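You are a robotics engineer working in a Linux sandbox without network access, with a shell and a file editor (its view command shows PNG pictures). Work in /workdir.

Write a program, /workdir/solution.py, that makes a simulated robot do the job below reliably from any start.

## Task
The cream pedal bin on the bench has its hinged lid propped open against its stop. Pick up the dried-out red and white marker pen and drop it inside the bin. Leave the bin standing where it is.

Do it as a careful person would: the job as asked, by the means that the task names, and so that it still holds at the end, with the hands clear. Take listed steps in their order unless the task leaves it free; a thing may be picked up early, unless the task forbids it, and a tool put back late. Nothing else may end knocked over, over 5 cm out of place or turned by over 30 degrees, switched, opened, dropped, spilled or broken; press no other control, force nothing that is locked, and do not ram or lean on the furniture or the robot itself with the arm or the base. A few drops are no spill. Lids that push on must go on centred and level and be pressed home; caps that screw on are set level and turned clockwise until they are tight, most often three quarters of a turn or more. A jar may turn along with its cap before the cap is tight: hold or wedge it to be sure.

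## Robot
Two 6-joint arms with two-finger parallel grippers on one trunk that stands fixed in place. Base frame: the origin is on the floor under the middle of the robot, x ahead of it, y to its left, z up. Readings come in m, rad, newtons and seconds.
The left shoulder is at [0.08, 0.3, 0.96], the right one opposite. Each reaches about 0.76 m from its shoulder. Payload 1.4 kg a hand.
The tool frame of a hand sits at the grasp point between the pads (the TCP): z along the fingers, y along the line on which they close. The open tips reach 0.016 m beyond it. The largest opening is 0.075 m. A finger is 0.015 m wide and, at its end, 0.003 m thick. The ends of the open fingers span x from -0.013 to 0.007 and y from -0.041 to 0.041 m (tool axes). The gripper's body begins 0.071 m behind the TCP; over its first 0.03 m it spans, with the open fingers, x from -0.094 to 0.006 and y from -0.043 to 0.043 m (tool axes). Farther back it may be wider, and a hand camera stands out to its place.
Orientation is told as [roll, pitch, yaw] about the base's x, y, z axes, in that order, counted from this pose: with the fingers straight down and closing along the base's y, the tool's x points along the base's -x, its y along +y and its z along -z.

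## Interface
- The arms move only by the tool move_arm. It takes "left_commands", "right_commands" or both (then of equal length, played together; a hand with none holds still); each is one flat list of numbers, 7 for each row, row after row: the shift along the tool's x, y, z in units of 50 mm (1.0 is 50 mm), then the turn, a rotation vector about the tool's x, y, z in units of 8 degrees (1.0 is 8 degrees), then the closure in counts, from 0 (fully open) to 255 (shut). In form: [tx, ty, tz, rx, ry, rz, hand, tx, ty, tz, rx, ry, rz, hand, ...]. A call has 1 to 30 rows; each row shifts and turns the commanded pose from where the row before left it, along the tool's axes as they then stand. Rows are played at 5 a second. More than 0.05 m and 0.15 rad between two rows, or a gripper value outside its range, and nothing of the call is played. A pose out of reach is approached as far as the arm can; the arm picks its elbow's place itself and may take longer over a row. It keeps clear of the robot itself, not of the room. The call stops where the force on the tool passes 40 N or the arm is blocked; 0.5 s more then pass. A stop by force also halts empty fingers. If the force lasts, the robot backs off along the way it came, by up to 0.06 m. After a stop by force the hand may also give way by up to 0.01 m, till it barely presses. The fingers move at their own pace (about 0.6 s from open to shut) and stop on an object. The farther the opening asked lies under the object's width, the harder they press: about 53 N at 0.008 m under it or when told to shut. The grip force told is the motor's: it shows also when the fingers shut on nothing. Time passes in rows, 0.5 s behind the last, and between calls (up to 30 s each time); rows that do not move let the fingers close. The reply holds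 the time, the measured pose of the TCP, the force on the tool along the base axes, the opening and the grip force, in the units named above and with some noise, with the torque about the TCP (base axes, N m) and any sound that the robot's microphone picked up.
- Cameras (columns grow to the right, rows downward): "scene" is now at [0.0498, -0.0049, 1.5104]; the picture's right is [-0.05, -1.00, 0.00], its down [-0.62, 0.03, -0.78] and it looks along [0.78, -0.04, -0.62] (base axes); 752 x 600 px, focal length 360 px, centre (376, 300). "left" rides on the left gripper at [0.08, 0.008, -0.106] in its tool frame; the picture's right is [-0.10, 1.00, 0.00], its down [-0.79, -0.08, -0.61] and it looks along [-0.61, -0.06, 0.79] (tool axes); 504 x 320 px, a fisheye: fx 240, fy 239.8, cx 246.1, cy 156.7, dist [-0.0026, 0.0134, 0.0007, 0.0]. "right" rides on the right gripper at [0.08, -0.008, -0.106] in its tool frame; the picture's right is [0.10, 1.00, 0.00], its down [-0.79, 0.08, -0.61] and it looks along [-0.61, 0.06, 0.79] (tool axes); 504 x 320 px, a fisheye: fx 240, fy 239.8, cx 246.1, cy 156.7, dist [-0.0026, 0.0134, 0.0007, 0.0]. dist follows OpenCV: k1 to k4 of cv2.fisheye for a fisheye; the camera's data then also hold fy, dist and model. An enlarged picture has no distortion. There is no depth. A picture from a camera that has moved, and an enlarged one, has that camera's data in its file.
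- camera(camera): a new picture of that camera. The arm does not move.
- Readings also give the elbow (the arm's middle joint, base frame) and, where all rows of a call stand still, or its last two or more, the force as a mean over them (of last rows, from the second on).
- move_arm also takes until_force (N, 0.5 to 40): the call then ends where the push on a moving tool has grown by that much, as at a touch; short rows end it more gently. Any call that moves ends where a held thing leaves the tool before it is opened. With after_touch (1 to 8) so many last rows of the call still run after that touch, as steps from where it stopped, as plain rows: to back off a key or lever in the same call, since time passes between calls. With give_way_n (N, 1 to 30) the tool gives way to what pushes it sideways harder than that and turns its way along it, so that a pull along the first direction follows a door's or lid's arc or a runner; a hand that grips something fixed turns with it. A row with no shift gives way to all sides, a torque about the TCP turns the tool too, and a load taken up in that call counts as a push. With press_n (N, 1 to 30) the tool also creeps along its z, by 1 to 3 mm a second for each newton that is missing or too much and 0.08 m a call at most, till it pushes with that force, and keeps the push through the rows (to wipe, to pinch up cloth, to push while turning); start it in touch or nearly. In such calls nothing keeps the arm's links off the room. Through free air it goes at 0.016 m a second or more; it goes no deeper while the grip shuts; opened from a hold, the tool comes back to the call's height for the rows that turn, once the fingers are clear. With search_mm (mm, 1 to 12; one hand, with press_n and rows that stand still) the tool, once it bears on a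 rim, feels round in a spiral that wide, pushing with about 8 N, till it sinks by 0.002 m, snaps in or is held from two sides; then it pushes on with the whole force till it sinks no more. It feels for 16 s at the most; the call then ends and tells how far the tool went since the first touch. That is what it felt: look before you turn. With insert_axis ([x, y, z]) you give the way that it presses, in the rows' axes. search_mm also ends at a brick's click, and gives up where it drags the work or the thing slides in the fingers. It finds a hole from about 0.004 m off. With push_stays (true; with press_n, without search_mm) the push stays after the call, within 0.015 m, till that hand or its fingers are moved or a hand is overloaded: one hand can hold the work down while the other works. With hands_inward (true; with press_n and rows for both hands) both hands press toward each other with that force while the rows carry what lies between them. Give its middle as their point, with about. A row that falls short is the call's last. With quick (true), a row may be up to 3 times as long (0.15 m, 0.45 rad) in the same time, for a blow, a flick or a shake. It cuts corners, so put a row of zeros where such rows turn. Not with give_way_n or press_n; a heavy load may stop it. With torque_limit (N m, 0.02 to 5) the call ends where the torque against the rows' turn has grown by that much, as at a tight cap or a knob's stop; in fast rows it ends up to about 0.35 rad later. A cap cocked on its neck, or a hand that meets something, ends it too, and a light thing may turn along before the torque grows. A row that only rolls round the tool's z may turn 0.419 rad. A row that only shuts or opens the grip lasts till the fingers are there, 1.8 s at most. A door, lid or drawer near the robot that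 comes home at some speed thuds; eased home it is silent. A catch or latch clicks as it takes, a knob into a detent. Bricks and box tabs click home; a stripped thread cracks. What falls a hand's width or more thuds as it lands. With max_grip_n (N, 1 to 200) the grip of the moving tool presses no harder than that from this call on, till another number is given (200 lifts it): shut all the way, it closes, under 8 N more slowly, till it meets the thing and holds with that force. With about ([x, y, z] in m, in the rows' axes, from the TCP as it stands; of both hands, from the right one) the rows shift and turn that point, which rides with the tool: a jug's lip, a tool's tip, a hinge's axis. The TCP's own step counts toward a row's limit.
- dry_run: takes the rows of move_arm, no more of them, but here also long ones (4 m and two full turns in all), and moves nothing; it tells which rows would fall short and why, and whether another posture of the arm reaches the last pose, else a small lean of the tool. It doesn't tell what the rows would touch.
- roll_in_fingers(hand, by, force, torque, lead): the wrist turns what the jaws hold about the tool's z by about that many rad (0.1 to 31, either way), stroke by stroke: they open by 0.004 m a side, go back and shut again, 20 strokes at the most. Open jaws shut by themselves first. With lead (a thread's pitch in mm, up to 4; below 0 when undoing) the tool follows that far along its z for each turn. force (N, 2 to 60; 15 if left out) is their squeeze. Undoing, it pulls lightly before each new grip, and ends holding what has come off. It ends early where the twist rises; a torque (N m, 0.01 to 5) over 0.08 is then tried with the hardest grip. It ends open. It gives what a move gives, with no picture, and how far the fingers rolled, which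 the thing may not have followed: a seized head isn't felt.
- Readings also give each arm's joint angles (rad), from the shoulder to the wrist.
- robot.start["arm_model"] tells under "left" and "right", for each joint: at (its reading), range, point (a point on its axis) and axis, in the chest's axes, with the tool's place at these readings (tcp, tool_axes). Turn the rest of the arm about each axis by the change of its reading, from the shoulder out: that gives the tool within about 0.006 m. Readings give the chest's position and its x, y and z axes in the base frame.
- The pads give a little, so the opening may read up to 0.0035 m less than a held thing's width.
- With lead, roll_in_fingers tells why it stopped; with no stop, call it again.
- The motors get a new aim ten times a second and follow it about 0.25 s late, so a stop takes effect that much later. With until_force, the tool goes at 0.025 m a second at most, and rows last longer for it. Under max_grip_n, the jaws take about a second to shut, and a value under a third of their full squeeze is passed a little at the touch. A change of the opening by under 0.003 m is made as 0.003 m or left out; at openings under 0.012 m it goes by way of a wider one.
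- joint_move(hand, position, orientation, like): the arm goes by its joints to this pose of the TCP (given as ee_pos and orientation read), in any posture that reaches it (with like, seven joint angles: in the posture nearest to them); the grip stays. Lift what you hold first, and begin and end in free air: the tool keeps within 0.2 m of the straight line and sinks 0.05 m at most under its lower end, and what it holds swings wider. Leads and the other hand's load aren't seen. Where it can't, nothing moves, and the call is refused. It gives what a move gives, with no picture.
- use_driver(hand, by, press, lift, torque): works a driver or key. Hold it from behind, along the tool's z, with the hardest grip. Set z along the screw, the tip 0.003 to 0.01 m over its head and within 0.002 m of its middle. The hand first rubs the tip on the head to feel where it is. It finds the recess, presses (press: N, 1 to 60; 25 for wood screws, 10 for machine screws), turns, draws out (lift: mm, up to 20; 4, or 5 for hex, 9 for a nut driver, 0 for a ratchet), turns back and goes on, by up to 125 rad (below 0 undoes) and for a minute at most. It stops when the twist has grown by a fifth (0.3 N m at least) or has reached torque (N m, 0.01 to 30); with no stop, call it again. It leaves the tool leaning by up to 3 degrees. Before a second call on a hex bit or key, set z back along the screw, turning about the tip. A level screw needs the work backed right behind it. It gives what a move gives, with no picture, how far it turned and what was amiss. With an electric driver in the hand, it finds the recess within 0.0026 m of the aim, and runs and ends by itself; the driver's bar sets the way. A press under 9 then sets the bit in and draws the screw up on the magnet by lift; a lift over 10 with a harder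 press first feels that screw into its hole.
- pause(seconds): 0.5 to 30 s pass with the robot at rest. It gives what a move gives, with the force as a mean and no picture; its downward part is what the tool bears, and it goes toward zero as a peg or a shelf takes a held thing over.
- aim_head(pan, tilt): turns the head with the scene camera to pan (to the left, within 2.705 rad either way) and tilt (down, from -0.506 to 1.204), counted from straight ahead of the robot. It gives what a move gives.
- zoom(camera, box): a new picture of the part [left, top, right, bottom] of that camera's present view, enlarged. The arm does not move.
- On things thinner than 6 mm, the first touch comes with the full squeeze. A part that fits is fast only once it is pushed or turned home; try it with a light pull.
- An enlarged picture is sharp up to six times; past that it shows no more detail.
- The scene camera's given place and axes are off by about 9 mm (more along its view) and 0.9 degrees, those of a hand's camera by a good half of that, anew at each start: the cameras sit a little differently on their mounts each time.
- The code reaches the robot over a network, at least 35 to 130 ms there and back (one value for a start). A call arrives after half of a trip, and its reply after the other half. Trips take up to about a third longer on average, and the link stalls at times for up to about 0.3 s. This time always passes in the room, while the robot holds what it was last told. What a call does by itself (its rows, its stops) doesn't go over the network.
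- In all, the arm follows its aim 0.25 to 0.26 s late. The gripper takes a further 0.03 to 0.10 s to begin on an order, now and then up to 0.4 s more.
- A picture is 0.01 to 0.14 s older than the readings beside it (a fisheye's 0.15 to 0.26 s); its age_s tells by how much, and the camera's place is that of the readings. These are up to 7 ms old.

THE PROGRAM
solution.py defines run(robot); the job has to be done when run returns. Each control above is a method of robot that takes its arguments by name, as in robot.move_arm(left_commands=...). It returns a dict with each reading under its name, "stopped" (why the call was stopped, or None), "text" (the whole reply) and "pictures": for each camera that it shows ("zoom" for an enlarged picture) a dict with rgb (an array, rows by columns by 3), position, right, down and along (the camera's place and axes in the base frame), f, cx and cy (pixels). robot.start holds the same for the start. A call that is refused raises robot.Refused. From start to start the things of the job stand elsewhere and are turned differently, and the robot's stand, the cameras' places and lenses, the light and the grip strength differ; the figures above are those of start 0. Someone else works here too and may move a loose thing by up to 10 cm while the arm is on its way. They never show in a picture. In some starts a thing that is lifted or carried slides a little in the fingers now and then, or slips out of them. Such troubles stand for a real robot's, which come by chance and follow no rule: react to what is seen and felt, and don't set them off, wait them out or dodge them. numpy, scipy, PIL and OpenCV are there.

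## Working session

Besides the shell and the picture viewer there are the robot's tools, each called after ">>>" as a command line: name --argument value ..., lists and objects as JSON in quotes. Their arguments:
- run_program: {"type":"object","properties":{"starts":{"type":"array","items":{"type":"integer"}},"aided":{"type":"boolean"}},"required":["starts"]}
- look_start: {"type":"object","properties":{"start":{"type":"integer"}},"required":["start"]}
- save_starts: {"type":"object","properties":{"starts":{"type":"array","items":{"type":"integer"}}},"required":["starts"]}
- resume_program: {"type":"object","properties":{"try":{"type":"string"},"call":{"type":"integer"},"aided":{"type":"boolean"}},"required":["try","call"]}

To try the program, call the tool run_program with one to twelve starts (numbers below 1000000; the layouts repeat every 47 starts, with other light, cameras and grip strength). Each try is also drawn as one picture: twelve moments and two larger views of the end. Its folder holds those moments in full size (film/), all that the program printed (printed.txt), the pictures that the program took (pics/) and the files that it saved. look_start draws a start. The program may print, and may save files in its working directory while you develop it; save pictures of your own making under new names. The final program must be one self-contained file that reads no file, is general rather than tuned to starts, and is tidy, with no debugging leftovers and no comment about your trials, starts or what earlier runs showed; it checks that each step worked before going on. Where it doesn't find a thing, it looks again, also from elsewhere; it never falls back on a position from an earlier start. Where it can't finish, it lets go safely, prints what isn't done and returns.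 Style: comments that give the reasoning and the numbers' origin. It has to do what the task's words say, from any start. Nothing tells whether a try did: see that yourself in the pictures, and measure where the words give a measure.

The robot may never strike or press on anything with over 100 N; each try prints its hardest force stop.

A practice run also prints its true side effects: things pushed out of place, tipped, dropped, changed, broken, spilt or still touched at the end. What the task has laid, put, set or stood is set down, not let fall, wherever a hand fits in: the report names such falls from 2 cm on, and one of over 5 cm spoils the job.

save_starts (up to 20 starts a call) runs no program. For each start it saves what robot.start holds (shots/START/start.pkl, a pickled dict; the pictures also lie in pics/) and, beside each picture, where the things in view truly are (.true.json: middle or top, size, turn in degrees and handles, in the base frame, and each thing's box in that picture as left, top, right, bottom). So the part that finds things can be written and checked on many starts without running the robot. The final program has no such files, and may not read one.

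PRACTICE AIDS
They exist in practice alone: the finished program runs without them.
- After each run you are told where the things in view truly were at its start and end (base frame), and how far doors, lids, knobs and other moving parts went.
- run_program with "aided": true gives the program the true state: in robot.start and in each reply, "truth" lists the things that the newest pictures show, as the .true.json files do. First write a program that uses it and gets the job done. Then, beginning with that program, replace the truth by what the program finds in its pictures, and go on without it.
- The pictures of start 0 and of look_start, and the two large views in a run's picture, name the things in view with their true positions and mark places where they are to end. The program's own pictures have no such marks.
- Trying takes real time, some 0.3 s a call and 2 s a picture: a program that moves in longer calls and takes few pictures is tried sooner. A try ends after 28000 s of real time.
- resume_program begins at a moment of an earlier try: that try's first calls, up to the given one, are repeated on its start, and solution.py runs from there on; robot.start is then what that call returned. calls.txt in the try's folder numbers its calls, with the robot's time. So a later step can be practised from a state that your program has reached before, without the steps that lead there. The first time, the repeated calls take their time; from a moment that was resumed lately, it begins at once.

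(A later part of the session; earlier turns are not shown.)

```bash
    DBG.note('drop D', norm((middle - arm.base)[:2]).round(3), 'margin', margin[k].round(3), 'gap', gap[k].round(3), 'above', above[k].round(3), 'roll/pitch', np.degrees([roll[k], np.arcsin(axes[k, 2, 2])]))
    if margin[k] < PEN_RADIUS + 0.005 or gap[k] < 0.005:
        raise Setback("the pen cannot be brought well over the bin's mouth")
    return q[k]


# ---------------------------------------------------------------- the job

class Job:
    # For the left arm: swung outward and raised, short of the bench and out of the scene camera's way.
    PARKED = np.array([0.8, 0.2, 1.5, 1.15, 0.0, 0.0])
    ATTEMPTS = 8
    # Heights of the pen's lower end over the rim, by the readings. The outstretched hand may truly be 0.04 lower, so
    # it crosses at the first, and comes down a step only while its camera is still too high to see the rim.
    HEADROOMS = (0.065, 0.045, 0.025, 0.005)

    def __init__(self, robot):
        self.robot = robot
        self.left, self.right = Arm(robot, "left"), Arm(robot, "right")
        self.arm = self.left
        self.unmoved = {self.left, self.right}
        self.scene = self.room = self.grasp = None
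        self.way_out = None  # where the hand goes first when it leaves the pen or the bin
        self.tried = []
        self.over_bin = self.landed = False

    def park(self, arm):
        parked = self.PARKED * [arm.outward, 1, 1, 1, 1, 1]
        if arm in self.unmoved:  # the fingertips begin at about the height of the bench
            self.unmoved.remove(arm)
            arm.shift(0.09 * UP)
        if self.room is None:
            arm.follow([parked])
        elif norm(arm.inverse(*arm.aim) - parked) > 0.01:
            arm.follow(route(arm, self.room, parked, hand_balls(arm.opening)))
        arm.realign()

    def back_out(self):
        goal, self.way_out = self.way_out, None
        if goal is not None:
            self.arm.follow([goal], step=0.015)

    def withdraw(self):
        """From any state to a parked, empty hand. A pen that is still held is laid back where it was taken from."""
        arm = self.arm
        if arm.opening < OPENING and not arm.holds_pen():
            arm.let_go()
        self.back_out()
        if arm.holds_pen():
            self.over_bin = False
            arm.follow(route(arm, self.room, self.grasp["hover"], loaded_balls(self.grasp["held"]), carrying=True))
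            self.way_out = self.grasp["hover"]
            arm.shift(self.grasp["tcp"] - 0.005 * UP - arm.aim[0], step=0.006)
            arm.let_go()
            self.back_out()
        self.park(arm)

    def scene_view(self):
        return View(self.robot.camera(camera="scene")["pictures"]["scene"])

    def locate_bin(self):
        """A view, the bin's axis in it and the camera's error; failing that, with both arms aside and the head turned."""
        pan, tilt = self.robot.start["head pan, tilt"]
        for glance in (None, 0.0, 0.4, -0.4):
            if glance is not None:
                self.park(self.right)
                self.robot.aim_head(pan=pan + glance, tilt=tilt)
            view = self.scene_view()
            found = find_bin(view)
            found = DBG.hide('bin', found)
            if found is not None:
                return view, *found
        raise Setback("the bin was not found")

    def survey(self):
        """Map the bench anew and return the pen, or None. A pen that points away shows only a speck of its far end,
        so the bench on either side of the bin is also looked at enlarged, 2.5 times.
        """
        view, middle, error = self.locate_bin()
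        self.scene = view.nudged(error)
        pen = pen_from_scene(self.scene)
        size = np.array(view.grey.shape[::-1])
        for side in (0.25, -0.25):
            if pen is None:
                corner = np.clip(view.project(middle + [0, side, BENCH_Z]) - 0.2 * size, 0, 0.6 * size)
                box = np.r_[corner, corner + 0.4 * size].round().astype(int).tolist()
                pen = pen_from_scene(View(self.robot.zoom(camera="scene", box=box)["pictures"]["zoom"]).nudged(error))
        pen = DBG.hide('pen', pen)
        pen and DBG.note('survey', DBG.err('pedal bin', middle), 'pen', pen[0][:2], DBG.err('marker pen', pen[0]))
        self.room = Room(self.scene, middle, pen)
        return pen

    def search(self):
        """Look for the pen from elsewhere: with the other arm out of the way, and with each hand's camera from above
        the bench's edge, straight ahead, toward the bin and away from it.
        """
        for arm in (self.left, self.right):
            if arm in self.unmoved:
                self.park(arm)
                pen = self.survey()
                if pen is not None:
                    return pen
            self.arm = arm
            for aside, facing in ((0.3, 0.0), (0.4, -0.7), (0.45, 0.5)):
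                tcp = np.array([self.room.edge, self.room.bin[1] + aside * arm.outward, BENCH_Z + 0.17])
                lookout = arm.inverse(tcp, turn("ZY", facing * arm.outward, np.pi - 0.3))
                DBG.note('  lookout', lookout, arm.allows(lookout), self.room.clearance(arm.balls(lookout, hand_balls(MAX_OPENING))))
                if arm.allows(lookout) and self.room.clearance(arm.balls(lookout, hand_balls(MAX_OPENING))) > 0.03:
                    arm.opening = MAX_OPENING
                    arm.follow(route(arm, self.room, lookout, hand_balls(MAX_OPENING)))
                    pen = pen_from_hand(arm.look(), arm.pose()[0])
                    pen and DBG.note('  seen', len(DBG.log) - 1, pen[0][:2], DBG.err('marker pen', pen[0]))
                    pen = DBG.hide('lookout', pen)
                    if pen is not None:
                        self.room = Room(self.scene, self.room.bin, pen)
                        return pen
            self.park(arm)
        return None

    def sight(self, pen, tolerance):
        """The pen as the hand camera sees it. If that is further off than errors explain, it has been moved."""
        view = self.arm.look()
        seen = pen_from_hand(view, self.arm.pose()[0]) or pen_from_cap(view, pen)
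        if seen is None or norm(seen[0] - pen[0]) > tolerance or seen[1] @ pen[1] < np.cos(np.radians(16)):
            DBG.note('  sight', len(DBG.log) - 1, seen and seen[0][:2], 'moved', DBG.err('marker pen', pen[0]))
            raise Setback("the pen is no longer where it was seen")
        return seen

    def feel_for_bench(self, expected):
        """Press down in small steps until the hand no longer follows: 0.01 of lag is a touch of some 5 N. The force
        reading is too full of friction to tell that. A touch a pen's thickness too high is not the bench.
        """
        arm = self.arm
        for _ in range(4):
            before = arm.pose()[0][2]
            arm.shift(-0.005 * UP)
            if arm.pose()[0][2] > max(before - 0.002, arm.aim[0][2] + 0.009):
                break
        DBG.note('  bench', _, ((arm.pose()[0][2] - expected) * 1e3).round(1), 'pressed', ((arm.pose()[0] - arm.aim[0]) * 1e3).round(0), 'F', arm.read('contact_force')[2])
        if arm.pose()[0][2] > expected + 1.5 * PEN_RADIUS:
            raise Setback("a fingertip came down on something")

    def check_grip(self):
        if not self.arm.holds_pen():
            raise Setback("the pen is not in the fingers")

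    def pick(self, pen):
        room = self.room
        arm = self.left if pen[0][1] > room.bin[1] else self.right
        if arm is not self.arm:
            self.park(self.arm)
            self.arm = arm
            self.park(arm)
        grasp = plan_grasp(arm, room, pen, self.tried)
        self.tried.append(grasp["q"])
        arm.opening = OPENING
        arm.follow(route(arm, room, grasp["hover"], hand_balls(MAX_OPENING)))

        # The scene camera and the arm are each up to 0.02 off, and by the same amount for the things round the pen.
        seen = self.sight(pen, tolerance=0.04)
        room.offset = seen[0] - pen[0]
        self.grasp = grasp = plan_grasp(arm, room, seen, self.tried[:-1], like=grasp["q"])
        # The arm's error changes with its posture, so the last look is from just over the pen.
        self.way_out = grasp["hover"]
        arm.follow([grasp["hover"], arm.inverse(grasp["tcp"] - 0.035 * grasp["axes"][:, 2], grasp["axes"])], step=0.015)
        grasp["tcp"] = grasp["tcp"] + self.sight(seen, tolerance=0.02)[0] - seen[0]

        # A leaning hand's lower finger touches early and rises as it shuts, so the hand sinks by that much meanwhile.
        sink = abs(grasp["axes"][2, 1]) * (OPENING / 2 - PEN_RADIUS)
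        arm.shift(grasp["tcp"] + (sink - 0.005) * UP - arm.aim[0], step=0.008)
        self.feel_for_bench(grasp["tcp"][2] + sink)
        tcp, axes = arm.aim
        arm.play([(tcp - sink * min(k / 4, 1) * UP, axes) for k in range(1, 9)],
                 openings=[*np.linspace(OPENING, 2 * PEN_RADIUS, 5)[1:], 0, 0, 0, 0])
        self.check_grip()
        self.back_out()
        self.check_grip()

    def deliver(self):
        arm, room, held = self.arm, self.room, self.grasp["held"]
        beside, _ = plan_crossing(arm, room, held, self.HEADROOMS[0])
        DBG.phase('carry')
        arm.follow(route(arm, room, beside, loaded_balls(held), carrying=True))
        self.check_grip()

        # The bin is light enough to be dragged without a stop by force, so it is crossed only on fresh looks: the
        # pen may have slid in the fingers, and someone may have moved the bin.
        held = pen_in_fingers(arm.look(), *arm.pose(), held)
        DBG.held(self, self.grasp["held"], held)
        found = find_bin(self.scene_view())
        if found is not None and norm(found[0] - room.bin) > 0.02:
            DBG.note('  bin again', found and ((found[0] - room.bin) * 1e3).round(0)[:2])
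            room.bin = found[0]
        beside, over = plan_crossing(arm, room, held, self.HEADROOMS[0])
        DBG.phase('swing')
        arm.follow([beside, over], step=0.02)
        self.check_grip()
        self.way_out, self.over_bin = over, True

        leeway = 0.045  # for the rim as the scene camera saw it; the hand's own view of it needs less
        for headroom in self.HEADROOMS:
            if headroom < self.HEADROOMS[0]:
                arm.follow([plan_crossing(arm, room, held, headroom)[1]], step=0.01)
            view = arm.look()
            held = pen_in_fingers(view, *arm.pose(), held)
            rim = rim_from_hand(view, room.bin + room.offset)
            if rim is not None: DBG.note('  rim', headroom, len(DBG.log) - 1, ((rim - room.bin - room.offset) * 1e3).round(0))
            if rim is not None and norm(rim - room.bin - room.offset) < 0.07:
                room, leeway = room.shifted(rim - room.bin), 0.032
                break
        DBG.phase('drop')
        arm.follow([plan_drop(arm, room, held, leeway)], step=0.01)
        self.check_grip()
        DBG.drop(self, held, room.bin + room.offset)
        arm.let_go()
        self.landed = "thud" in str(arm.reply.get("heard"))

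    def run(self):
        """Returns None once the pen is in the bin, else why it is not.

        No camera can see the bin's bottom. The pen counts as inside when it left the hand over the mouth and is
        not on the bench; unless it was heard to land, the bench is searched with all cameras first.
        """
        trouble = "it came down beside the bin"
        for attempt in range(self.ATTEMPTS + 1):
            try:
                self.withdraw()
                pen = self.survey()
                if pen is None and not self.landed:
                    pen = self.search()
                if pen is None:
                    return None if self.over_bin else "it is nowhere to be seen"
                self.over_bin = self.landed = False
                if attempt < self.ATTEMPTS:
                    self.pick(pen)
                    self.deliver()
            except (Setback, self.robot.Refused) as why:
                trouble = str(why)
                print(f"Starting afresh: {trouble}.")
        return trouble


def run(robot):
    robot = DBG.wrap(robot)
    trouble = Job(robot).run()
    DBG.save()
    print("The pen is in the bin." if trouble is None else f"Not done: the pen has not been put in the bin; {trouble}.")
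E
cat > dev/dbg.py <<'E'
import pickle
class Dbg:
    """development logger and fault injector"""
    def __init__(s): s.log=[]; s.quiet=False; s.moves=False; s.hidden={}; s.target=None; s.fault=None; s.now=None; s.plan=None
    def note(s,*a):
        if not s.quiet: print(*[np.round(x,4) if isinstance(x,(float,np.ndarray,np.floating)) else x for x in a])
    def move(s,arm):
        r=arm.reply; p,R=arm.pose()
        extra=[l for l in r['text'].split('\n') if not l.startswith(('left','right','chest','head','time'))]
        if extra and not r['stopped']: s.note('  ',r['time'],extra)
        if s.moves or r['stopped']: s.note('  t',r['time'],'pos',p,'err',((p-arm.aim[0])*1e3).round(1),Rotation.from_matrix(R@arm.aim[1].T).as_rotvec(degrees=True).round(1),'F',arm.read('contact_force'),'w',arm.read('grip_width'),r['stopped'] or '',extra or '')
    def phase(s,name): s.now=name
    def wrap(s,robot):
        class W:
            start=robot.start; Refused=robot.Refused
            def __getattr__(w,name):
                def f(**k):
                    if name=='move_arm' and s.fault and s.fault[0]==s.now:
                        _,kind,part=s.fault; s.fault=None; (key,c),=k.items(); n=max(1,int(len(c)//7*part)); c=c[:7*n]
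                        if kind=='slip': c=c+[0]*6+[150]+[0]*6+[150]+([0]*6+[255])*3
                        print('  INJECT',kind,'row',n); r=robot.move_arm(**{key:c[-210:]}); r['stopped']='injected '+kind
                    else: r=getattr(robot,name)(**k)
                    s.log.append((name,k,r)); return r
                return f
        s.log.append(('start',{},robot.start))
        s.rng=np.random.default_rng(int(abs(sum(robot.start['left_ee_pos'])+robot.start['head pan, tilt'][0])*1e4))
        if s.plan: s.plan(s)
        return W()
    def hide(s,name,x):
        if s.hidden.get(name,0)>0: s.hidden[name]-=1; s.note('  HIDE',name,x is not None); return None
        return x
    def bias(s,cost,along,*angles):
        if s.target is None: return cost
        return 0.2*cost+sum(((np.degrees(a)-t)/4)**2 for a,t in zip(angles,s.target) if t is not None)
    def grasp(s,arm,like,along,angles,gap):
        s.last=(along,*angles,gap)
        if like is not None or gap<0.02: s.note('grasp',arm.side,'along',along,'p/l/s',angles,'gap',gap.round(3))
    def true(s,name):
        for t in s.log[-1][2].get('truth') or []:
            if t['name']==name: return t
    def err(s,name,p):
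        t=s.true(name); return t and ((p-t['centre'])[:2]*1e3).round(0)
    def held(s,job,held,seen):
        p,R=job.arm.pose(); t=s.true('marker pen')
        s.note('  held',(held[0]*1e3).round(0),'->',(seen[0][0]*1e3).round(0) if seen is not held else None,'w',job.arm.read('grip_width'),'true-read',t and ((t['centre']-p-R@seen[0])*1e3).round(0),'tilt',t and t['tilt'],round(np.degrees(np.arcsin(abs(R[2]@seen[1])))))
    def drop(s,job,held,o):
        if not s.log[0][2].get('truth'): return
        job.arm.look(); t=s.true('marker pen'); b=s.true('pedal bin') or next(x for x in s.log[0][2]['truth'] if x['name']=='pedal bin')
        if b and t:
            p,R=job.arm.pose(); az=np.arctan2(*(o-job.arm.base)[1::-1])
            plan=p+R@held[0]-o; true=t['centre']-np.r_[b['centre'][:2],0]; Z=turn('ZY',-az,0)
            s.note('  DROP true r,z',norm(true[:2]).round(3),true[2],'true-est',(Z@(true-plan)*1e3).round(0))
    def save(s): pickle.dump(s.log,open('log.pkl','wb'))
DBG=Dbg()
np.set_printoptions(precision=4,suppress=True,linewidth=200)
E
cat > dev/build.sh <<'E'
# build.sh            : debug build;  build.sh 'python code' : debug build with a fault plan;  build.sh clean : final
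cd /workdir
if [ "$1" = clean ]; then grep -v 'DBG' dev/src.py > solution.py
else cat dev/src.py dev/dbg.py > solution.py; [ -n "$1" ] && printf '%s\n' "$1" >> solution.py; fi
python -m py_compile solution.py
E
mv dev/core.py dev/old_core.py; mv dev/main.py dev/old_main.py
sed -i "s#dev/core.py#dev/src.py#; s/find_pen(v,0.2)/find_pen(v,0.2,0.75)/" dev/t7.py dev/mc.py; sed -i "s/\*g\['how'\],g\['gap'\],g\['cost'\]/*DBG.last,0/" dev/mc.py
python dev/t7.py 015 | tail -42
```

```text
015_start10 5:(5,-4,3|0.18) 7:None 12:(4,-0,3|0.19) 14:(1,1,3|0.25) 16:(-2,4,3|0.32)
015_start27 5:(-1,7,-1|0.36) 7:(-1,9,-1|0.46) 12:(-1,6,-1|0.38) 16:(-1,7,-1|0.38) 20:(-1,7,-1|0.40) 24:(-1,7,-1|0.39) 28:(-1,7,-1|0.39)
015_start31 5:(0,-3,-4|0.22) 7:(-1,-3,-3|0.18) 9:(-3,-4,-3|0.21)
015_start35 5:(1,12,2|0.09) 7:(3,11,2|0.20) 9:(5,10,1|0.31)
016_start18 5:(3,2,-4|0.27) 7:(2,0,-4|0.34)
016_start25 5:(1,8,-2|0.27) 7:(1,6,-2|0.31)
016_start27 5:(2,6,-1|0.30) 7:(2,8,-1|0.33)
016_start32 5:(-0,-5,1|0.16) 7:(1,-2,1|0.16)
016_start5 5:(-1,-4,4|0.12) 7:(2,-0,3|0.35) 12:(-3,-6,3|0.36) 14:(-3,-6,3|0.41)
016_start7 5:(5,-14,0|0.15) 7:(3,-13,0|0.16)
017_start2 5:(7,-1,-2|0.10) 7:(10,-3,-2|0.13)
017_start25 5:(0,9,-2|0.24) 7:(2,7,-2|0.28)
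017_start3 5:(-16,-2,-3|0.22) 7:(-15,-1,-3|0.23)
017_start31 5:(0,-3,-4|0.22) 7:None 12:(-4,-2,-3|0.19) 14:(-3,-3,-3|0.18)
017_start6 5:(10,5,-1|0.22) 7:(10,3,-1|0.24)
017_start7 5:(5,-14,0|0.15) 7:(4,-13,0|0.15)
017_start8 5:(-5,-18,-0|0.49) 7:(12,11,0|0.19) 12:(-4,-6,1|0.19) 14:(-3,-6,1|0.21)
018_start11 5:(7,9,3|0.08) 7:None 12:None 16:None 20:(-14,24,5|0.56) 22:None 27:None 31:None 35:None 39:None
018_start12 5:(4,-1,3|0.21) 7:(-0,0,3|0.32)
018_start13 5:(4,2,1|0.29) 7:(5,-1,1|0.36)
018_start14 6:(-1,10,3|0.22) 8:(-1,9,3|0.26)
018_start15 5:(7,4,1|0.22) 7:(6,5,1|0.26)
018_start16 5:(4,1,-2|0.11) 7:(4,-1,-1|0.09)
018_start17 5:(4,-8,-1|0.16) 7:(2,-6,-1|0.51)
018_start19 5:(5,-1,-3|0.15) 7:(5,-1,-3|0.39)
018_start20 5:(2,4,1|0.13) 7:(2,4,1|0.14)
018_start21 5:(-1,-1,0|0.22) 7:(1,-1,0|0.24)
018_start22 5:(3,-4,-2|0.10) 7:(2,-2,-2|0.12)
018_start9 5:(-8,5,-3|0.21) 7:(-9,4,-3|0.23)
019_start11 5:(8,9,3|0.08) 7:(6,5,4|0.07)
019_start23 5:(5,-4,-2|0.20) 7:(5,-3,-2|0.57)
019_start24 5:(-2,10,-0|0.19) 7:(-2,5,1|0.41)
019_start26 5:(5,1,-1|0.14) 7:(5,1,-1|0.18)
019_start28 5:(5,6,2|0.31) 7:(3,3,2|0.22)
019_start29 5:(-6,-4,-0|0.04) 7:None 12:(-7,-4,-1|0.08) 14:(-7,-1,-1|0.12)
019_start30 5:(11,-5,-0|0.09) 7:(6,-6,1|0.35) 12:(10,-5,0|0.18) 14:(9,-7,0|0.18)
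019_start33 5:(-5,-8,4|0.07) 7:(-4,-5,5|0.06)
019_start34 5:(3,2,-1|0.15) 7:(4,1,-1|0.19)
[-2.1323  1.1662  2.9503  1.7364 -0.2318 -0.0768  0.1634]
[8.7284 6.7787 9.3741 6.8405 0.6399 0.822  0.0605]
[25.6399 17.5791 25.913  17.6524  1.776   1.9923  0.3456]
```

```bash
cd /workdir && sh dev/build.sh 'def _p(s):
    T=[(40,None,0),(None,33,0),(None,-33,0),(None,None,20),(-25,None,None),(40,21,-10),(40,-21,10),(40,0,0)]
    s.target=T[s.rng.integers(len(T))]; print("TARGET",s.target)
DBG.plan=_p'
```

```text
(no output)
```

>>> run_program --starts '[60,61,63,69,71,73,76,81]' --aided true

```text
start 60: the program ran to its end; ended at 46 s after 27 calls; force stops 0; side effects: none; picture: runs/020_start60/film.png
truly, at the start (base frame, m): marker pen middle [0.615, 0.127, 0.869], turned -164.0 degrees; pedal bin middle [0.671, -0.075, 1.032], turned -90.0 degrees; rubber stamp middle [0.631, 0.345, 0.899], turned -90.0 degrees; pedal middle [0.521, -0.075, 0.899], turned to -0.0 degrees (shut 0.0, open 6.0); cash drawer middle [0.667, 0.17, 0.749], slid to 0.0 (shut 0.0, open 0.27); left bench cupboard door middle [0.549, -0.291, 0.486], turned to 0.0 degrees (shut 0.0, open 108.0); chicken cracker box middle [0.824, 0.205, 0.927], turned 95.0 degrees; flap middle [0.824, 0.205, 0.994], turned to -0.0 degrees (shut 0.0, open 170.0); butter cracker box middle [0.828, 0.407, 0.966], turned 84.0 degrees
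truly, at the end (base frame, m): pedal bin middle [0.671, -0.075, 1.032], turned -90.0 degrees; pedal middle [0.521, -0.075, 0.899], turned to -0.0 degrees (shut 0.0, open 6.0); rubber stamp middle [0.631, 0.345, 0.899], turned -90.0 degrees; left bench cupboard door middle [0.549, -0.291, 0.486], turned to 0.0 degrees (shut 0.0, open 108.0)
truly, parts that move: pedal turns from 0 (shut) to 6 (open) degrees: -0 at the start, -0 to -0 on the way, -0 at the end; cash drawer slides from 0 (shut) to 270 (open) mm: 0 at the start, 0 to 0 on the way, 0 at the end; left bench cupboard door turns from 0 (shut) to 108 (open) degrees: 0 at the start, 0 to 0 on the way, 0 at the end; flap turns from 0 (shut) to 170 (open) degrees: -0 at the start, -0 to -0 on the way, -0 at the end; flap turns from 0 (shut) to 170 (open) degrees: -0 at the start, -0 to -0 on the way, -0 at the end; flap turns from 0 (shut) to 170 (open) degrees: -0 at the start, -0 to -0 on the way, -0 at the end; void key slides from 0 (shut) to 3 (open) mm: -0 at the start, -0 to -0 on the way, -0 at the end; pedal bin lid turns from 0 (shut) to 94 (open) degrees: 94 at the start, 94 to 94 on the way, 94 at the end
TARGET (40, -21, 10)
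survey [-2. -4.] pen [0.6191 0.1213] [ 4. -6.]
  by cap
grasp left along -0.03 p/l/s [ 40. -21.  10.] gap 0.042
  by cap
  bench 0 5.0 pressed [-3. -3. 15.] F 3.5
  held [-23.  -0.  37.] -> -18.0 w 0.0164 true-read [  3.  -1. -20.] tilt 80 54
  rim 0.045 19 [12.  1. 13.]
drop D 0.724 margin 0.042 gap 0.026 above 0.061 roll/pitch [0. 5.]
  DROP true r,z 0.024 1.264 true-est [10. -3. -5.]
   36.9 ['heard: thud']
The pen is in the bin.

start 61: the program ran to its end; ended at 57 s after 30 calls; force stops 0; side effects: none; picture: runs/020_start61/film.png
truly, at the start (base frame, m): marker pen middle [0.573, 0.069, 0.869], turned -160.0 degrees; pedal bin middle [0.671, -0.125, 1.032], turned -90.0 degrees; pedal middle [0.521, -0.125, 0.899], turned to -0.0 degrees (shut 0.0, open 6.0); rubber stamp middle [0.631, 0.295, 0.899], turned -90.0 degrees; cash drawer middle [0.667, 0.12, 0.749], slid to 0.0 (shut 0.0, open 0.27); left bench cupboard door middle [0.549, -0.341, 0.486], turned to 0.0 degrees (shut 0.0, open 108.0); butter cracker box middle [0.828, 0.357, 0.966], turned 84.0 degrees
truly, at the end (base frame, m): pedal bin middle [0.671, -0.125, 1.032], turned -90.0 degrees; pedal middle [0.521, -0.125, 0.899], turned to -0.0 degrees (shut 0.0, open 6.0); rubber stamp middle [0.631, 0.295, 0.899], turned -90.0 degrees; left bench cupboard door middle [0.549, -0.341, 0.486], turned to 0.0 degrees (shut 0.0, open 108.0)
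truly, parts that move: pedal turns from 0 (shut) to 6 (open) degrees: -0 at the start, -0 to -0 on the way, -0 at the end; cash drawer slides from 0 (shut) to 270 (open) mm: 0 at the start, 0 to 0 on the way, 0 at the end; left bench cupboard door turns from 0 (shut) to 108 (open) degrees: 0 at the start, 0 to 0 on the way, 0 at the end; flap turns from 0 (shut) to 170 (open) degrees: -0 at the start, -0 to -0 on the way, -0 at the end; flap turns from 0 (shut) to 170 (open) degrees: -0 at the start, -0 to -0 on the way, -0 at the end; flap turns from 0 (shut) to 170 (open) degrees: -0 at the start, -0 to -0 on the way, -0 at the end; void key slides from 0 (shut) to 3 (open) mm: -0 at the start, -0 to -0 on the way, -0 at the end; pedal bin lid turns from 0 (shut) to 94 (open) degrees: 94 at the start, 94 to 94 on the way, 94 at the end
TARGET (40, -21, 10)
survey [ 5. -6.] pen [0.5856 0.063 ] [13. -6.]
  by cap
  sight 5 [ 0.5787 -0.0076] moved [ 9. 52.]
Starting afresh: the pen is no longer where it was seen.
survey [ 4. -6.] pen [0.5887 0.0046] [12. -6.]
grasp left along -0.03 p/l/s [ 40. -21.  10.] gap 0.017
  by cap
grasp left along -0.03 p/l/s [ 40. -21.  10.] gap 0.017
  by cap
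  bench 0 4.8 pressed [-6. -4. 15.] F 4.1
  held [-23.  -0.  37.] -> -18.0 w 0.0164 true-read [  9.  -4. -12.] tilt 103 63
  rim 0.045 22 [ 2.  6. 13.]
drop D 0.748 margin 0.04 gap 0.025 above 0.065 roll/pitch [ 0. 10.]
  DROP true r,z 0.031 1.269 true-est [ 12. -13.  -5.]
   48.2 ['heard: thud']
The pen is in the bin.

start 63: the program ran to its end; ended at 45 s after 27 calls; force stops 0; side effects: none; picture: runs/020_start63/film.png
truly, at the start (base frame, m): marker pen middle [0.53, 0.101, 0.869], turned -40.0 degrees; pedal bin middle [0.621, -0.125, 1.032], turned -90.0 degrees; rubber stamp middle [0.581, 0.295, 0.899], turned -90.0 degrees; pedal middle [0.471, -0.125, 0.899], turned to -0.0 degrees (shut 0.0, open 6.0); cash drawer middle [0.617, 0.12, 0.749], slid to 0.0 (shut 0.0, open 0.27); butter cracker box middle [0.778, 0.357, 0.966], turned 84.0 degrees; chicken cracker box middle [0.774, 0.155, 0.927], turned 95.0 degrees; left bench cupboard door middle [0.499, -0.341, 0.486], turned to 0.0 degrees (shut 0.0, open 108.0); flap middle [0.774, 0.155, 0.994], turned to -0.0 degrees (shut 0.0, open 170.0); flap middle [0.778, 0.357, 1.072], turned to -0.0 degrees (shut 0.0, open 170.0); stock card middle [0.825, -0.36, 0.86], turned -93.0 degrees
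truly, at the end (base frame, m): pedal bin middle [0.621, -0.125, 1.032], turned -90.0 degrees; pedal middle [0.471, -0.125, 0.899], turned to -0.0 degrees (shut 0.0, open 6.0); rubber stamp middle [0.581, 0.295, 0.899], turned -90.0 degrees; left bench cupboard door middle [0.499, -0.341, 0.486], turned to 0.0 degrees (shut 0.0, open 108.0); stock card middle [0.825, -0.36, 0.86], turned -93.0 degrees
truly, parts that move: pedal turns from 0 (shut) to 6 (open) degrees: -0 at the start, -0 to -0 on the way, -0 at the end; cash drawer slides from 0 (shut) to 270 (open) mm: 0 at the start, 0 to 0 on the way, 0 at the end; left bench cupboard door turns from 0 (shut) to 108 (open) degrees: 0 at the start, 0 to 0 on the way, 0 at the end; flap turns from 0 (shut) to 170 (open) degrees: -0 at the start, -0 to -0 on the way, -0 at the end; flap turns from 0 (shut) to 170 (open) degrees: -0 at the start, -0 to -0 on the way, -0 at the end; flap turns from 0 (shut) to 170 (open) degrees: -0 at the start, -0 to -0 on the way, -0 at the end; pedal bin lid turns from 0 (shut) to 94 (open) degrees: 94 at the start, 94 to 94 on the way, 94 at the end; flap turns from 0 (shut) to 170 (open) degrees: -0 at the start, -0 to -0 on the way, -0 at the end
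TARGET (40, None, 0)
survey [21. -4.] pen [0.5555 0.0993] [25. -2.]
grasp left along -0.015 p/l/s [40. -3.  0.] gap 0.041
  bench 0 4.7 pressed [-3.  5. 15.] F 6.6
  held [-11.  -0.  23.] -> -11.0 w 0.0156 true-read [ 19.  -5. -12.] tilt 43 54
  rim 0.045 18 [12. -5.  6.]
drop D 0.71 margin 0.036 gap 0.024 above 0.066 roll/pitch [0. 5.]
  DROP true r,z 0.016 1.27 true-est [25.  1. -8.]
   35.3 ['heard: thud, thud']
The pen is in the bin.

start 69: the program ran to its end; ended at 44 s after 27 calls; force stops 0; side effects: none; picture: runs/020_start69/film.png
truly, at the start (base frame, m): marker pen middle [0.54, 0.008, 0.869], turned -25.0 degrees; pedal bin middle [0.621, -0.175, 1.032], turned -90.0 degrees; pedal middle [0.471, -0.175, 0.899], turned to -0.0 degrees (shut 0.0, open 6.0); rubber stamp middle [0.581, 0.245, 0.899], turned -90.0 degrees; cash drawer middle [0.617, 0.07, 0.749], slid to 0.0 (shut 0.0, open 0.27); butter cracker box middle [0.778, 0.307, 0.966], turned 84.0 degrees; left bench cupboard door middle [0.499, -0.391, 0.486], turned to 0.0 degrees (shut 0.0, open 108.0); flap middle [0.778, 0.307, 1.072], turned to -0.0 degrees (shut 0.0, open 170.0); chicken cracker box middle [0.774, 0.105, 0.927], turned 95.0 degrees; flap middle [0.774, 0.105, 0.994], turned to -0.0 degrees (shut 0.0, open 170.0); stock card middle [0.825, -0.41, 0.86], turned -93.0 degrees; top bench drawer unit drawer middle [0.708, 0.59, 0.736], slid to 0.0 (shut 0.0, open 0.495)
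truly, at the end (base frame, m): marker pen middle [0.637, -0.195, 0.892], turned -41.0 degrees; pedal bin middle [0.621, -0.175, 1.032], turned -90.0 degrees; pedal middle [0.471, -0.175, 0.899], turned to -0.0 degrees (shut 0.0, open 6.0); rubber stamp middle [0.581, 0.245, 0.899], turned -90.0 degrees; left bench cupboard door middle [0.499, -0.391, 0.486], turned to 0.0 degrees (shut 0.0, open 108.0); stock card middle [0.825, -0.41, 0.86], turned -93.0 degrees
truly, parts that move: pedal turns from 0 (shut) to 6 (open) degrees: -0 at the start, -0 to -0 on the way, -0 at the end; cash drawer slides from 0 (shut) to 270 (open) mm: 0 at the start, 0 to 0 on the way, 0 at the end; left bench cupboard door turns from 0 (shut) to 108 (open) degrees: 0 at the start, 0 to 0 on the way, 0 at the end; flap turns from 0 (shut) to 170 (open) degrees: -0 at the start, -0 to -0 on the way, -0 at the end; flap turns from 0 (shut) to 170 (open) degrees: -0 at the start, -0 to -0 on the way, -0 at the end; top bench drawer unit drawer slides from 0 (shut) to 495 (open) mm: 0 at the start, 0 to 0 on the way, 0 at the end; flap turns from 0 (shut) to 170 (open) degrees: -0 at the start, -0 to -0 on the way, -0 at the end; pedal bin lid turns from 0 (shut) to 94 (open) degrees: 94 at the start, 94 to 94 on the way, 94 at the end
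TARGET (None, -33, 0)
survey [-8.  9.] pen [0.536  0.0173] [-4.  9.]
grasp left along -0.045 p/l/s [ 15. -33.   0.] gap 0.053
  bench 0 1.4 pressed [ 1.  6. 11.] F 6.9
  held [-43.  -0.  27.] -> -42.0 w 0.0154 true-read [  5.  -1. -11.] tilt 85 83
  rim 0.045 18 [ 8.  2. 11.]
drop D 0.742 margin 0.057 gap 0.027 above 0.087 roll/pitch [0.  7.5]
  DROP true r,z 0.041 1.299 true-est [11. -3. -3.]
   34.5 ['heard: thud']
The pen is in the bin.

start 71: the program ran to its end; ended at 122 s after 67 calls; force stops 0; side effects: marker was dropped, not set down; picture: runs/020_start71/film.png
truly, at the start (base frame, m): marker pen middle [0.598, 0.191, 0.869], turned -156.0 degrees; pedal bin middle [0.621, -0.125, 1.032], turned -90.0 degrees; rubber stamp middle [0.581, 0.295, 0.899], turned -90.0 degrees; pedal middle [0.471, -0.125, 0.899], turned to -0.0 degrees (shut 0.0, open 6.0); cash drawer middle [0.617, 0.12, 0.749], slid to 0.0 (shut 0.0, open 0.27); butter cracker box middle [0.778, 0.357, 0.966], turned 84.0 degrees; chicken cracker box middle [0.774, 0.155, 0.927], turned 95.0 degrees; left bench cupboard door middle [0.499, -0.341, 0.486], turned to 0.0 degrees (shut 0.0, open 108.0); flap middle [0.774, 0.155, 0.994], turned to -0.0 degrees (shut 0.0, open 170.0); flap middle [0.778, 0.357, 1.072], turned to -0.0 degrees (shut 0.0, open 170.0); stock card middle [0.825, -0.36, 0.86], turned -93.0 degrees
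truly, at the end (base frame, m): pedal bin middle [0.621, -0.125, 1.032], turned -90.0 degrees; rubber stamp middle [0.581, 0.295, 0.899], turned -90.0 degrees
truly, parts that move: pedal turns from 0 (shut) to 6 (open) degrees: -0 at the start, -0 to -0 on the way, -0 at the end; cash drawer slides from 0 (shut) to 270 (open) mm: 0 at the start, 0 to 0 on the way, 0 at the end; left bench cupboard door turns from 0 (shut) to 108 (open) degrees: 0 at the start, 0 to 0 on the way, 0 at the end; flap turns from 0 (shut) to 170 (open) degrees: -0 at the start, -0 to -0 on the way, -0 at the end; flap turns from 0 (shut) to 170 (open) degrees: -0 at the start, -0 to -0 on the way, -0 at the end; flap turns from 0 (shut) to 170 (open) degrees: -0 at the start, -0 to -0 on the way, -0 at the end; void key slides from 0 (shut) to 3 (open) mm: -0 at the start, -0 to -0 on the way, -0 at the end; no sale key slides from 0 (shut) to 3 (open) mm: -0 at the start, -0 to -0 on the way, -0 at the end
eft along 0.0 p/l/s [ 40.  18. -10.] gap 0.031
  sight 8 [0.5497 0.2083] moved [ 44. -25.]
Starting afresh: the pen is no longer where it was seen.
survey [ 13. -19.] pen [0.5661 0.187 ] [ 24. -18.]
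grasp left along -0.015 p/l/s [ 40.  21. -10.] gap 0.042
  by cap
  bench 1 -2.9 pressed [ 1. -2. 12.] F 4.2
  t 37.2 pos [0.4618 0.1518 0.9268] err [ 1.1  3.2 -8.6] [ 0.5  1.3 -0.2] F [ 0.1 -0.2  0.2] w 0.0 stopped in row 8 (left hand): the held thing left the tool; the commanded pose is now the measured one ['stopped in row 8 (left hand): the held thing left the tool; the commanded pose is now the measured one']
Starting afresh: the arm was stopped (stopped in row 8 (left hand): the held thing left the tool; the commanded pose is now the measured one).
  before realign [-0.5     0.0712 -1.2653]
  realign [-0.4    -0.3288 -1.1653] None
survey [ 12. -19.] pen [0.5288 0.1695] [ 23. -18.]
  by cap
  sight 28 [0.4885 0.1721] moved [ 23. -18.]
Starting afresh: the pen is no longer where it was seen.
survey [ 12. -19.] pen [0.5289 0.1695] [ 23. -17.]
  by cap
  sight 33 [0.4855 0.1715] moved [ 23. -17.]
Starting afresh: the pen is no longer where it was seen.
survey [ 13. -19.] pen [0.5291 0.1694] [ 23. -18.]
grasp left along -0.045 p/l/s [ 40.  21. -10.] gap 0.042
  by cap
  bench 3 -19.8 pressed [ 1. -0.  5.] F 1.6
  held [-34.   0.  47.] -> None w 0.0155 true-read [23. -2. -3.] tilt 73 52
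  t 92.6 pos [0.5832 0.0042 1.3078] err [58.3 83.2 -2.2] [-0.2  0.1  9.8] F [-3.4  1.3 -4.1] w 0.0 stopped in row 8 (left hand): the held thing left the tool; the commanded pose is now the measured one ['heard: thud', 'stopped in row 8 (left hand): the held thing left the tool; the commanded pose is now the measured one']
Starting afresh: the arm was stopped (stopped in row 8 (left hand): the held thing left the tool; the commanded pose is now the measured one).
  before realign [ 3.6    -0.0288  7.7347]
  realign [ 1.3    -1.2288  3.7347] None
  lookout [-0.3322  0.7227  0.6153  1.5191 -0.0965 -0.3184] False 0.118
  lookout [-0.0929  0.5918  0.8352  1.4658  0.1694  0.5858] True 0.0838
  lookout [ 0.0074  0.5676  0.8758  1.4322 -0.1402 -0.4738] True 0.0879
  route gap 0.0152 ends 0.0152 0.11
  lookout [-0.3322  0.7253  0.6108  1.5211 -0.0965 -0.3183] False 0.1304
  lookout [-0.5359  0.9681  0.2402  1.832  -0.2829 -1.2215] False 0.1907
  lookout [-0.6079  0.9802  0.2402  1.6229 -0.0318 -0.1031] False 0.1413
Not done: the pen has not been put in the bin; it is nowhere to be seen.

start 73: the program ran to its end; ended at 78 s after 45 calls; force stops 0; side effects: none; picture: runs/020_start73/film.png
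truly, at the start (base frame, m): marker pen middle [0.565, 0.1, 0.869], turned 142.0 degrees; pedal bin middle [0.623, -0.13, 1.032], turned -89.0 degrees; pedal middle [0.473, -0.132, 0.899], turned to -0.0 degrees (shut 0.0, open 6.0); rubber stamp middle [0.631, 0.295, 0.899], turned -90.0 degrees; cash drawer middle [0.667, 0.12, 0.749], slid to 0.0 (shut 0.0, open 0.27); left bench cupboard door middle [0.549, -0.341, 0.486], turned to 0.0 degrees (shut 0.0, open 108.0); butter cracker box middle [0.828, 0.357, 0.966], turned 84.0 degrees
truly, at the end (base frame, m): marker pen middle [0.613, -0.123, 0.892], turned 142.0 degrees; pedal bin middle [0.623, -0.13, 1.032], turned -89.0 degrees; pedal middle [0.473, -0.132, 0.899], turned to -0.0 degrees (shut 0.0, open 6.0); left bench cupboard door middle [0.549, -0.341, 0.486], turned to 0.0 degrees (shut 0.0, open 108.0); rubber stamp middle [0.631, 0.295, 0.899], turned -90.0 degrees
truly, parts that move: pedal turns from 0 (shut) to 6 (open) degrees: -0 at the start, -0 to -0 on the way, -0 at the end; cash drawer slides from 0 (shut) to 270 (open) mm: 0 at the start, 0 to 0 on the way, 0 at the end; left bench cupboard door turns from 0 (shut) to 108 (open) degrees: 0 at the start, 0 to 0 on the way, 0 at the end; flap turns from 0 (shut) to 170 (open) degrees: -0 at the start, -0 to -0 on the way, -0 at the end; flap turns from 0 (shut) to 170 (open) degrees: -0 at the start, -0 to -0 on the way, -0 at the end; flap turns from 0 (shut) to 170 (open) degrees: -0 at the start, -0 to -0 on the way, -0 at the end; pedal bin lid turns from 0 (shut) to 94 (open) degrees: 94 at the start, 94 to 94 on the way, 94 at the end; flap turns from 0 (shut) to 170 (open) degrees: -0 at the start, -0 to -0 on the way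, -0 at the end
TARGET (40, None, 0)
survey [-4. 13.] pen [0.5634 0.1099] [-2. 10.]
  by cap
grasp left along -0.03 p/l/s [40.  0.  0.] gap 0.041
  by cap
  bench 2 -7.9 pressed [ 1.  0. 12.] F 5.2
  t 23.7 pos [0.5089 0.1483 0.9144] err [ 19.1 -13.1 -21.7] [-0.1 -0.1  0.5] F [-0.1 -0.9  0.3] w 0.0 stopped in row 6 (left hand): the held thing left the tool; the commanded pose is now the measured one ['stopped in row 6 (left hand): the held thing left the tool; the commanded pose is now the measured one']
Starting afresh: the arm was stopped (stopped in row 6 (left hand): the held thing left the tool; the commanded pose is now the measured one).
  before realign [-0.     -1.5288 -6.3653]
  realign [ 0.5    -1.1288 -5.3653] None
survey [-4. 13.] pen [0.5416 0.1262] [-2. 10.]
  by cap
grasp left along -0.03 p/l/s [40. 15.  0.] gap 0.042
  by cap
  bench 3 -18.8 pressed [ 1. -2.  6.] F 1.6
  held [-23.   0.  36.] -> -42.0 w 0.0166 true-read [-28.   5.  -8.] tilt 71 53
  rim 0.025 37 [ 17.  -2. -12.]
drop D 0.718 margin 0.058 gap 0.031 above 0.076 roll/pitch [ 0.  -2.5]
  DROP true r,z 0.034 1.267 true-est [-19.   1. -22.]
   68.3 ['heard: thud, thud']
The pen is in the bin.

start 76: the program ran to its end; ended at 50 s after 30 calls; force stops 0; side effects: none; picture: runs/020_start76/film.png
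truly, at the start (base frame, m): marker pen middle [0.591, 0.169, 0.869], turned 22.0 degrees; pedal bin middle [0.671, -0.125, 1.032], turned -90.0 degrees; pedal middle [0.521, -0.125, 0.899], turned to -0.0 degrees (shut 0.0, open 6.0); rubber stamp middle [0.631, 0.295, 0.899], turned -90.0 degrees; cash drawer middle [0.667, 0.12, 0.749], slid to 0.0 (shut 0.0, open 0.27); left bench cupboard door middle [0.549, -0.341, 0.486], turned to 0.0 degrees (shut 0.0, open 108.0); butter cracker box middle [0.828, 0.357, 0.966], turned 84.0 degrees
truly, at the end (base frame, m): marker pen middle [0.708, -0.145, 0.894], turned -34.0 degrees; pedal bin middle [0.671, -0.125, 1.032], turned -90.0 degrees; pedal middle [0.521, -0.125, 0.899], turned to -0.0 degrees (shut 0.0, open 6.0); left bench cupboard door middle [0.549, -0.341, 0.486], turned to 0.0 degrees (shut 0.0, open 108.0); rubber stamp middle [0.631, 0.295, 0.899], turned -90.0 degrees
truly, parts that move: pedal turns from 0 (shut) to 6 (open) degrees: -0 at the start, -0 to -0 on the way, -0 at the end; cash drawer slides from 0 (shut) to 270 (open) mm: 0 at the start, 0 to 0 on the way, 0 at the end; left bench cupboard door turns from 0 (shut) to 108 (open) degrees: 0 at the start, 0 to 0 on the way, 0 at the end; flap turns from 0 (shut) to 170 (open) degrees: -0 at the start, -0 to -0 on the way, -0 at the end; flap turns from 0 (shut) to 170 (open) degrees: -0 at the start, -0 to -0 on the way, -0 at the end; flap turns from 0 (shut) to 170 (open) degrees: -0 at the start, -0 to -0 on the way, -0 at the end; pedal bin lid turns from 0 (shut) to 94 (open) degrees: 94 at the start, 94 to 94 on the way, 94 at the end; flap turns from 0 (shut) to 170 (open) degrees: -0 at the start, -0 to -0 on the way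, -0 at the end
TARGET (None, 33, 0)
survey [18. -0.] pen [0.6154 0.1708] [24.  2.]
grasp left along -0.045 p/l/s [ 40.  27. -10.] gap 0.026
  bench 1 -1.1 pressed [ 0. -2. 14.] F 5.8
  held [-34.  -0.  48.] -> -31.0 w 0.0153 true-read [ 6. -0.  2.] tilt 62 60
  rim 0.025 21 [21. -8.  5.]
drop D 0.755 margin 0.045 gap 0.03 above 0.084 roll/pitch [ 0. 10.]
  DROP true r,z 0.02 1.302 true-est [17.  2.  6.]
   40.1 ['heard: thud']
The pen is in the bin.

start 81: the program ran to its end; ended at 62 s after 34 calls; force stops 0; side effects: none; picture: runs/020_start81/film.png
truly, at the start (base frame, m): marker pen middle [0.465, 0.101, 0.869], turned -155.0 degrees; pedal bin middle [0.571, -0.175, 1.032], turned -90.0 degrees; rubber stamp middle [0.531, 0.245, 0.899], turned -90.0 degrees; pedal middle [0.421, -0.175, 0.899], turned to -0.0 degrees (shut 0.0, open 6.0); cash drawer middle [0.567, 0.07, 0.749], slid to 0.0 (shut 0.0, open 0.27); butter cracker box middle [0.728, 0.307, 0.966], turned 84.0 degrees; flap middle [0.728, 0.307, 1.072], turned to -0.0 degrees (shut 0.0, open 170.0); chicken cracker box middle [0.724, 0.105, 0.927], turned 95.0 degrees; flap middle [0.724, 0.105, 0.994], turned to -0.0 degrees (shut 0.0, open 170.0); saltine cracker box middle [0.766, 0.459, 0.983], turned -89.0 degrees; top bench drawer unit drawer middle [0.658, 0.59, 0.736], slid to 0.0 (shut 0.0, open 0.495); graham cracker box middle [0.818, 0.277, 0.955], turned 94.0 degrees; left bench cupboard door middle [0.449, -0.391, 0.486], turned to 0.0 degrees (shut 0.0, open 108.0)
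truly, at the end (base frame, m): marker pen middle [0.579, -0.221, 0.893], turned 112.0 degrees; pedal bin middle [0.571, -0.175, 1.032], turned -90.0 degrees; pedal middle [0.421, -0.175, 0.899], turned to -0.0 degrees (shut 0.0, open 6.0); rubber stamp middle [0.531, 0.245, 0.899], turned -90.0 degrees; left bench cupboard door middle [0.449, -0.391, 0.486], turned to 0.0 degrees (shut 0.0, open 108.0); top bench drawer unit drawer middle [0.658, 0.59, 0.736], slid to 0.0 (shut 0.0, open 0.495)
truly, parts that move: pedal turns from 0 (shut) to 6 (open) degrees: -0 at the start, -0 to -0 on the way, -0 at the end; cash drawer slides from 0 (shut) to 270 (open) mm: 0 at the start, 0 to 0 on the way, 0 at the end; flap turns from 0 (shut) to 170 (open) degrees: -0 at the start, -0 to -0 on the way, -0 at the end; flap turns from 0 (shut) to 170 (open) degrees: -0 at the start, -0 to -0 on the way, -0 at the end; top bench drawer unit drawer slides from 0 (shut) to 495 (open) mm: 0 at the start, 0 to 0 on the way, 0 at the end; left bench cupboard door turns from 0 (shut) to 108 (open) degrees: 0 at the start, 0 to 0 on the way, 0 at the end; flap turns from 0 (shut) to 170 (open) degrees: -0 at the start, -0 to -0 on the way, -0 at the end; flap turns from 0 (shut) to 170 (open) degrees: -0 at the start, -0 to -0 on the way, -0 at the end
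TARGET (40, 21, -10)
survey [2. 9.] pen [0.4701 0.1077] [5. 7.]
  by cap
  sight 5 [0.5515 0.1105] moved [-85.  -7.]
Starting afresh: the pen is no longer where it was seen.
survey [2. 9.] pen [0.5598 0.123 ] [5. 8.]
grasp left along 0.0 p/l/s [ 40.  12. -10.] gap 0.017
  bench 1 -0.7 pressed [ 0. -1. 14.] F 4.9
  held [ 0.  0. 16.] -> -1.0 w 0.0155 true-read [4. 0. 4.] tilt 59 54
  rim 0.025 25 [17.  1. -2.]
drop D 0.702 margin 0.034 gap 0.022 above 0.072 roll/pitch [20.  5.]
  DROP true r,z 0.031 1.283 true-est [10.  2. -1.]
   51.4 ['heard: thud']
The pen is in the bin.
```

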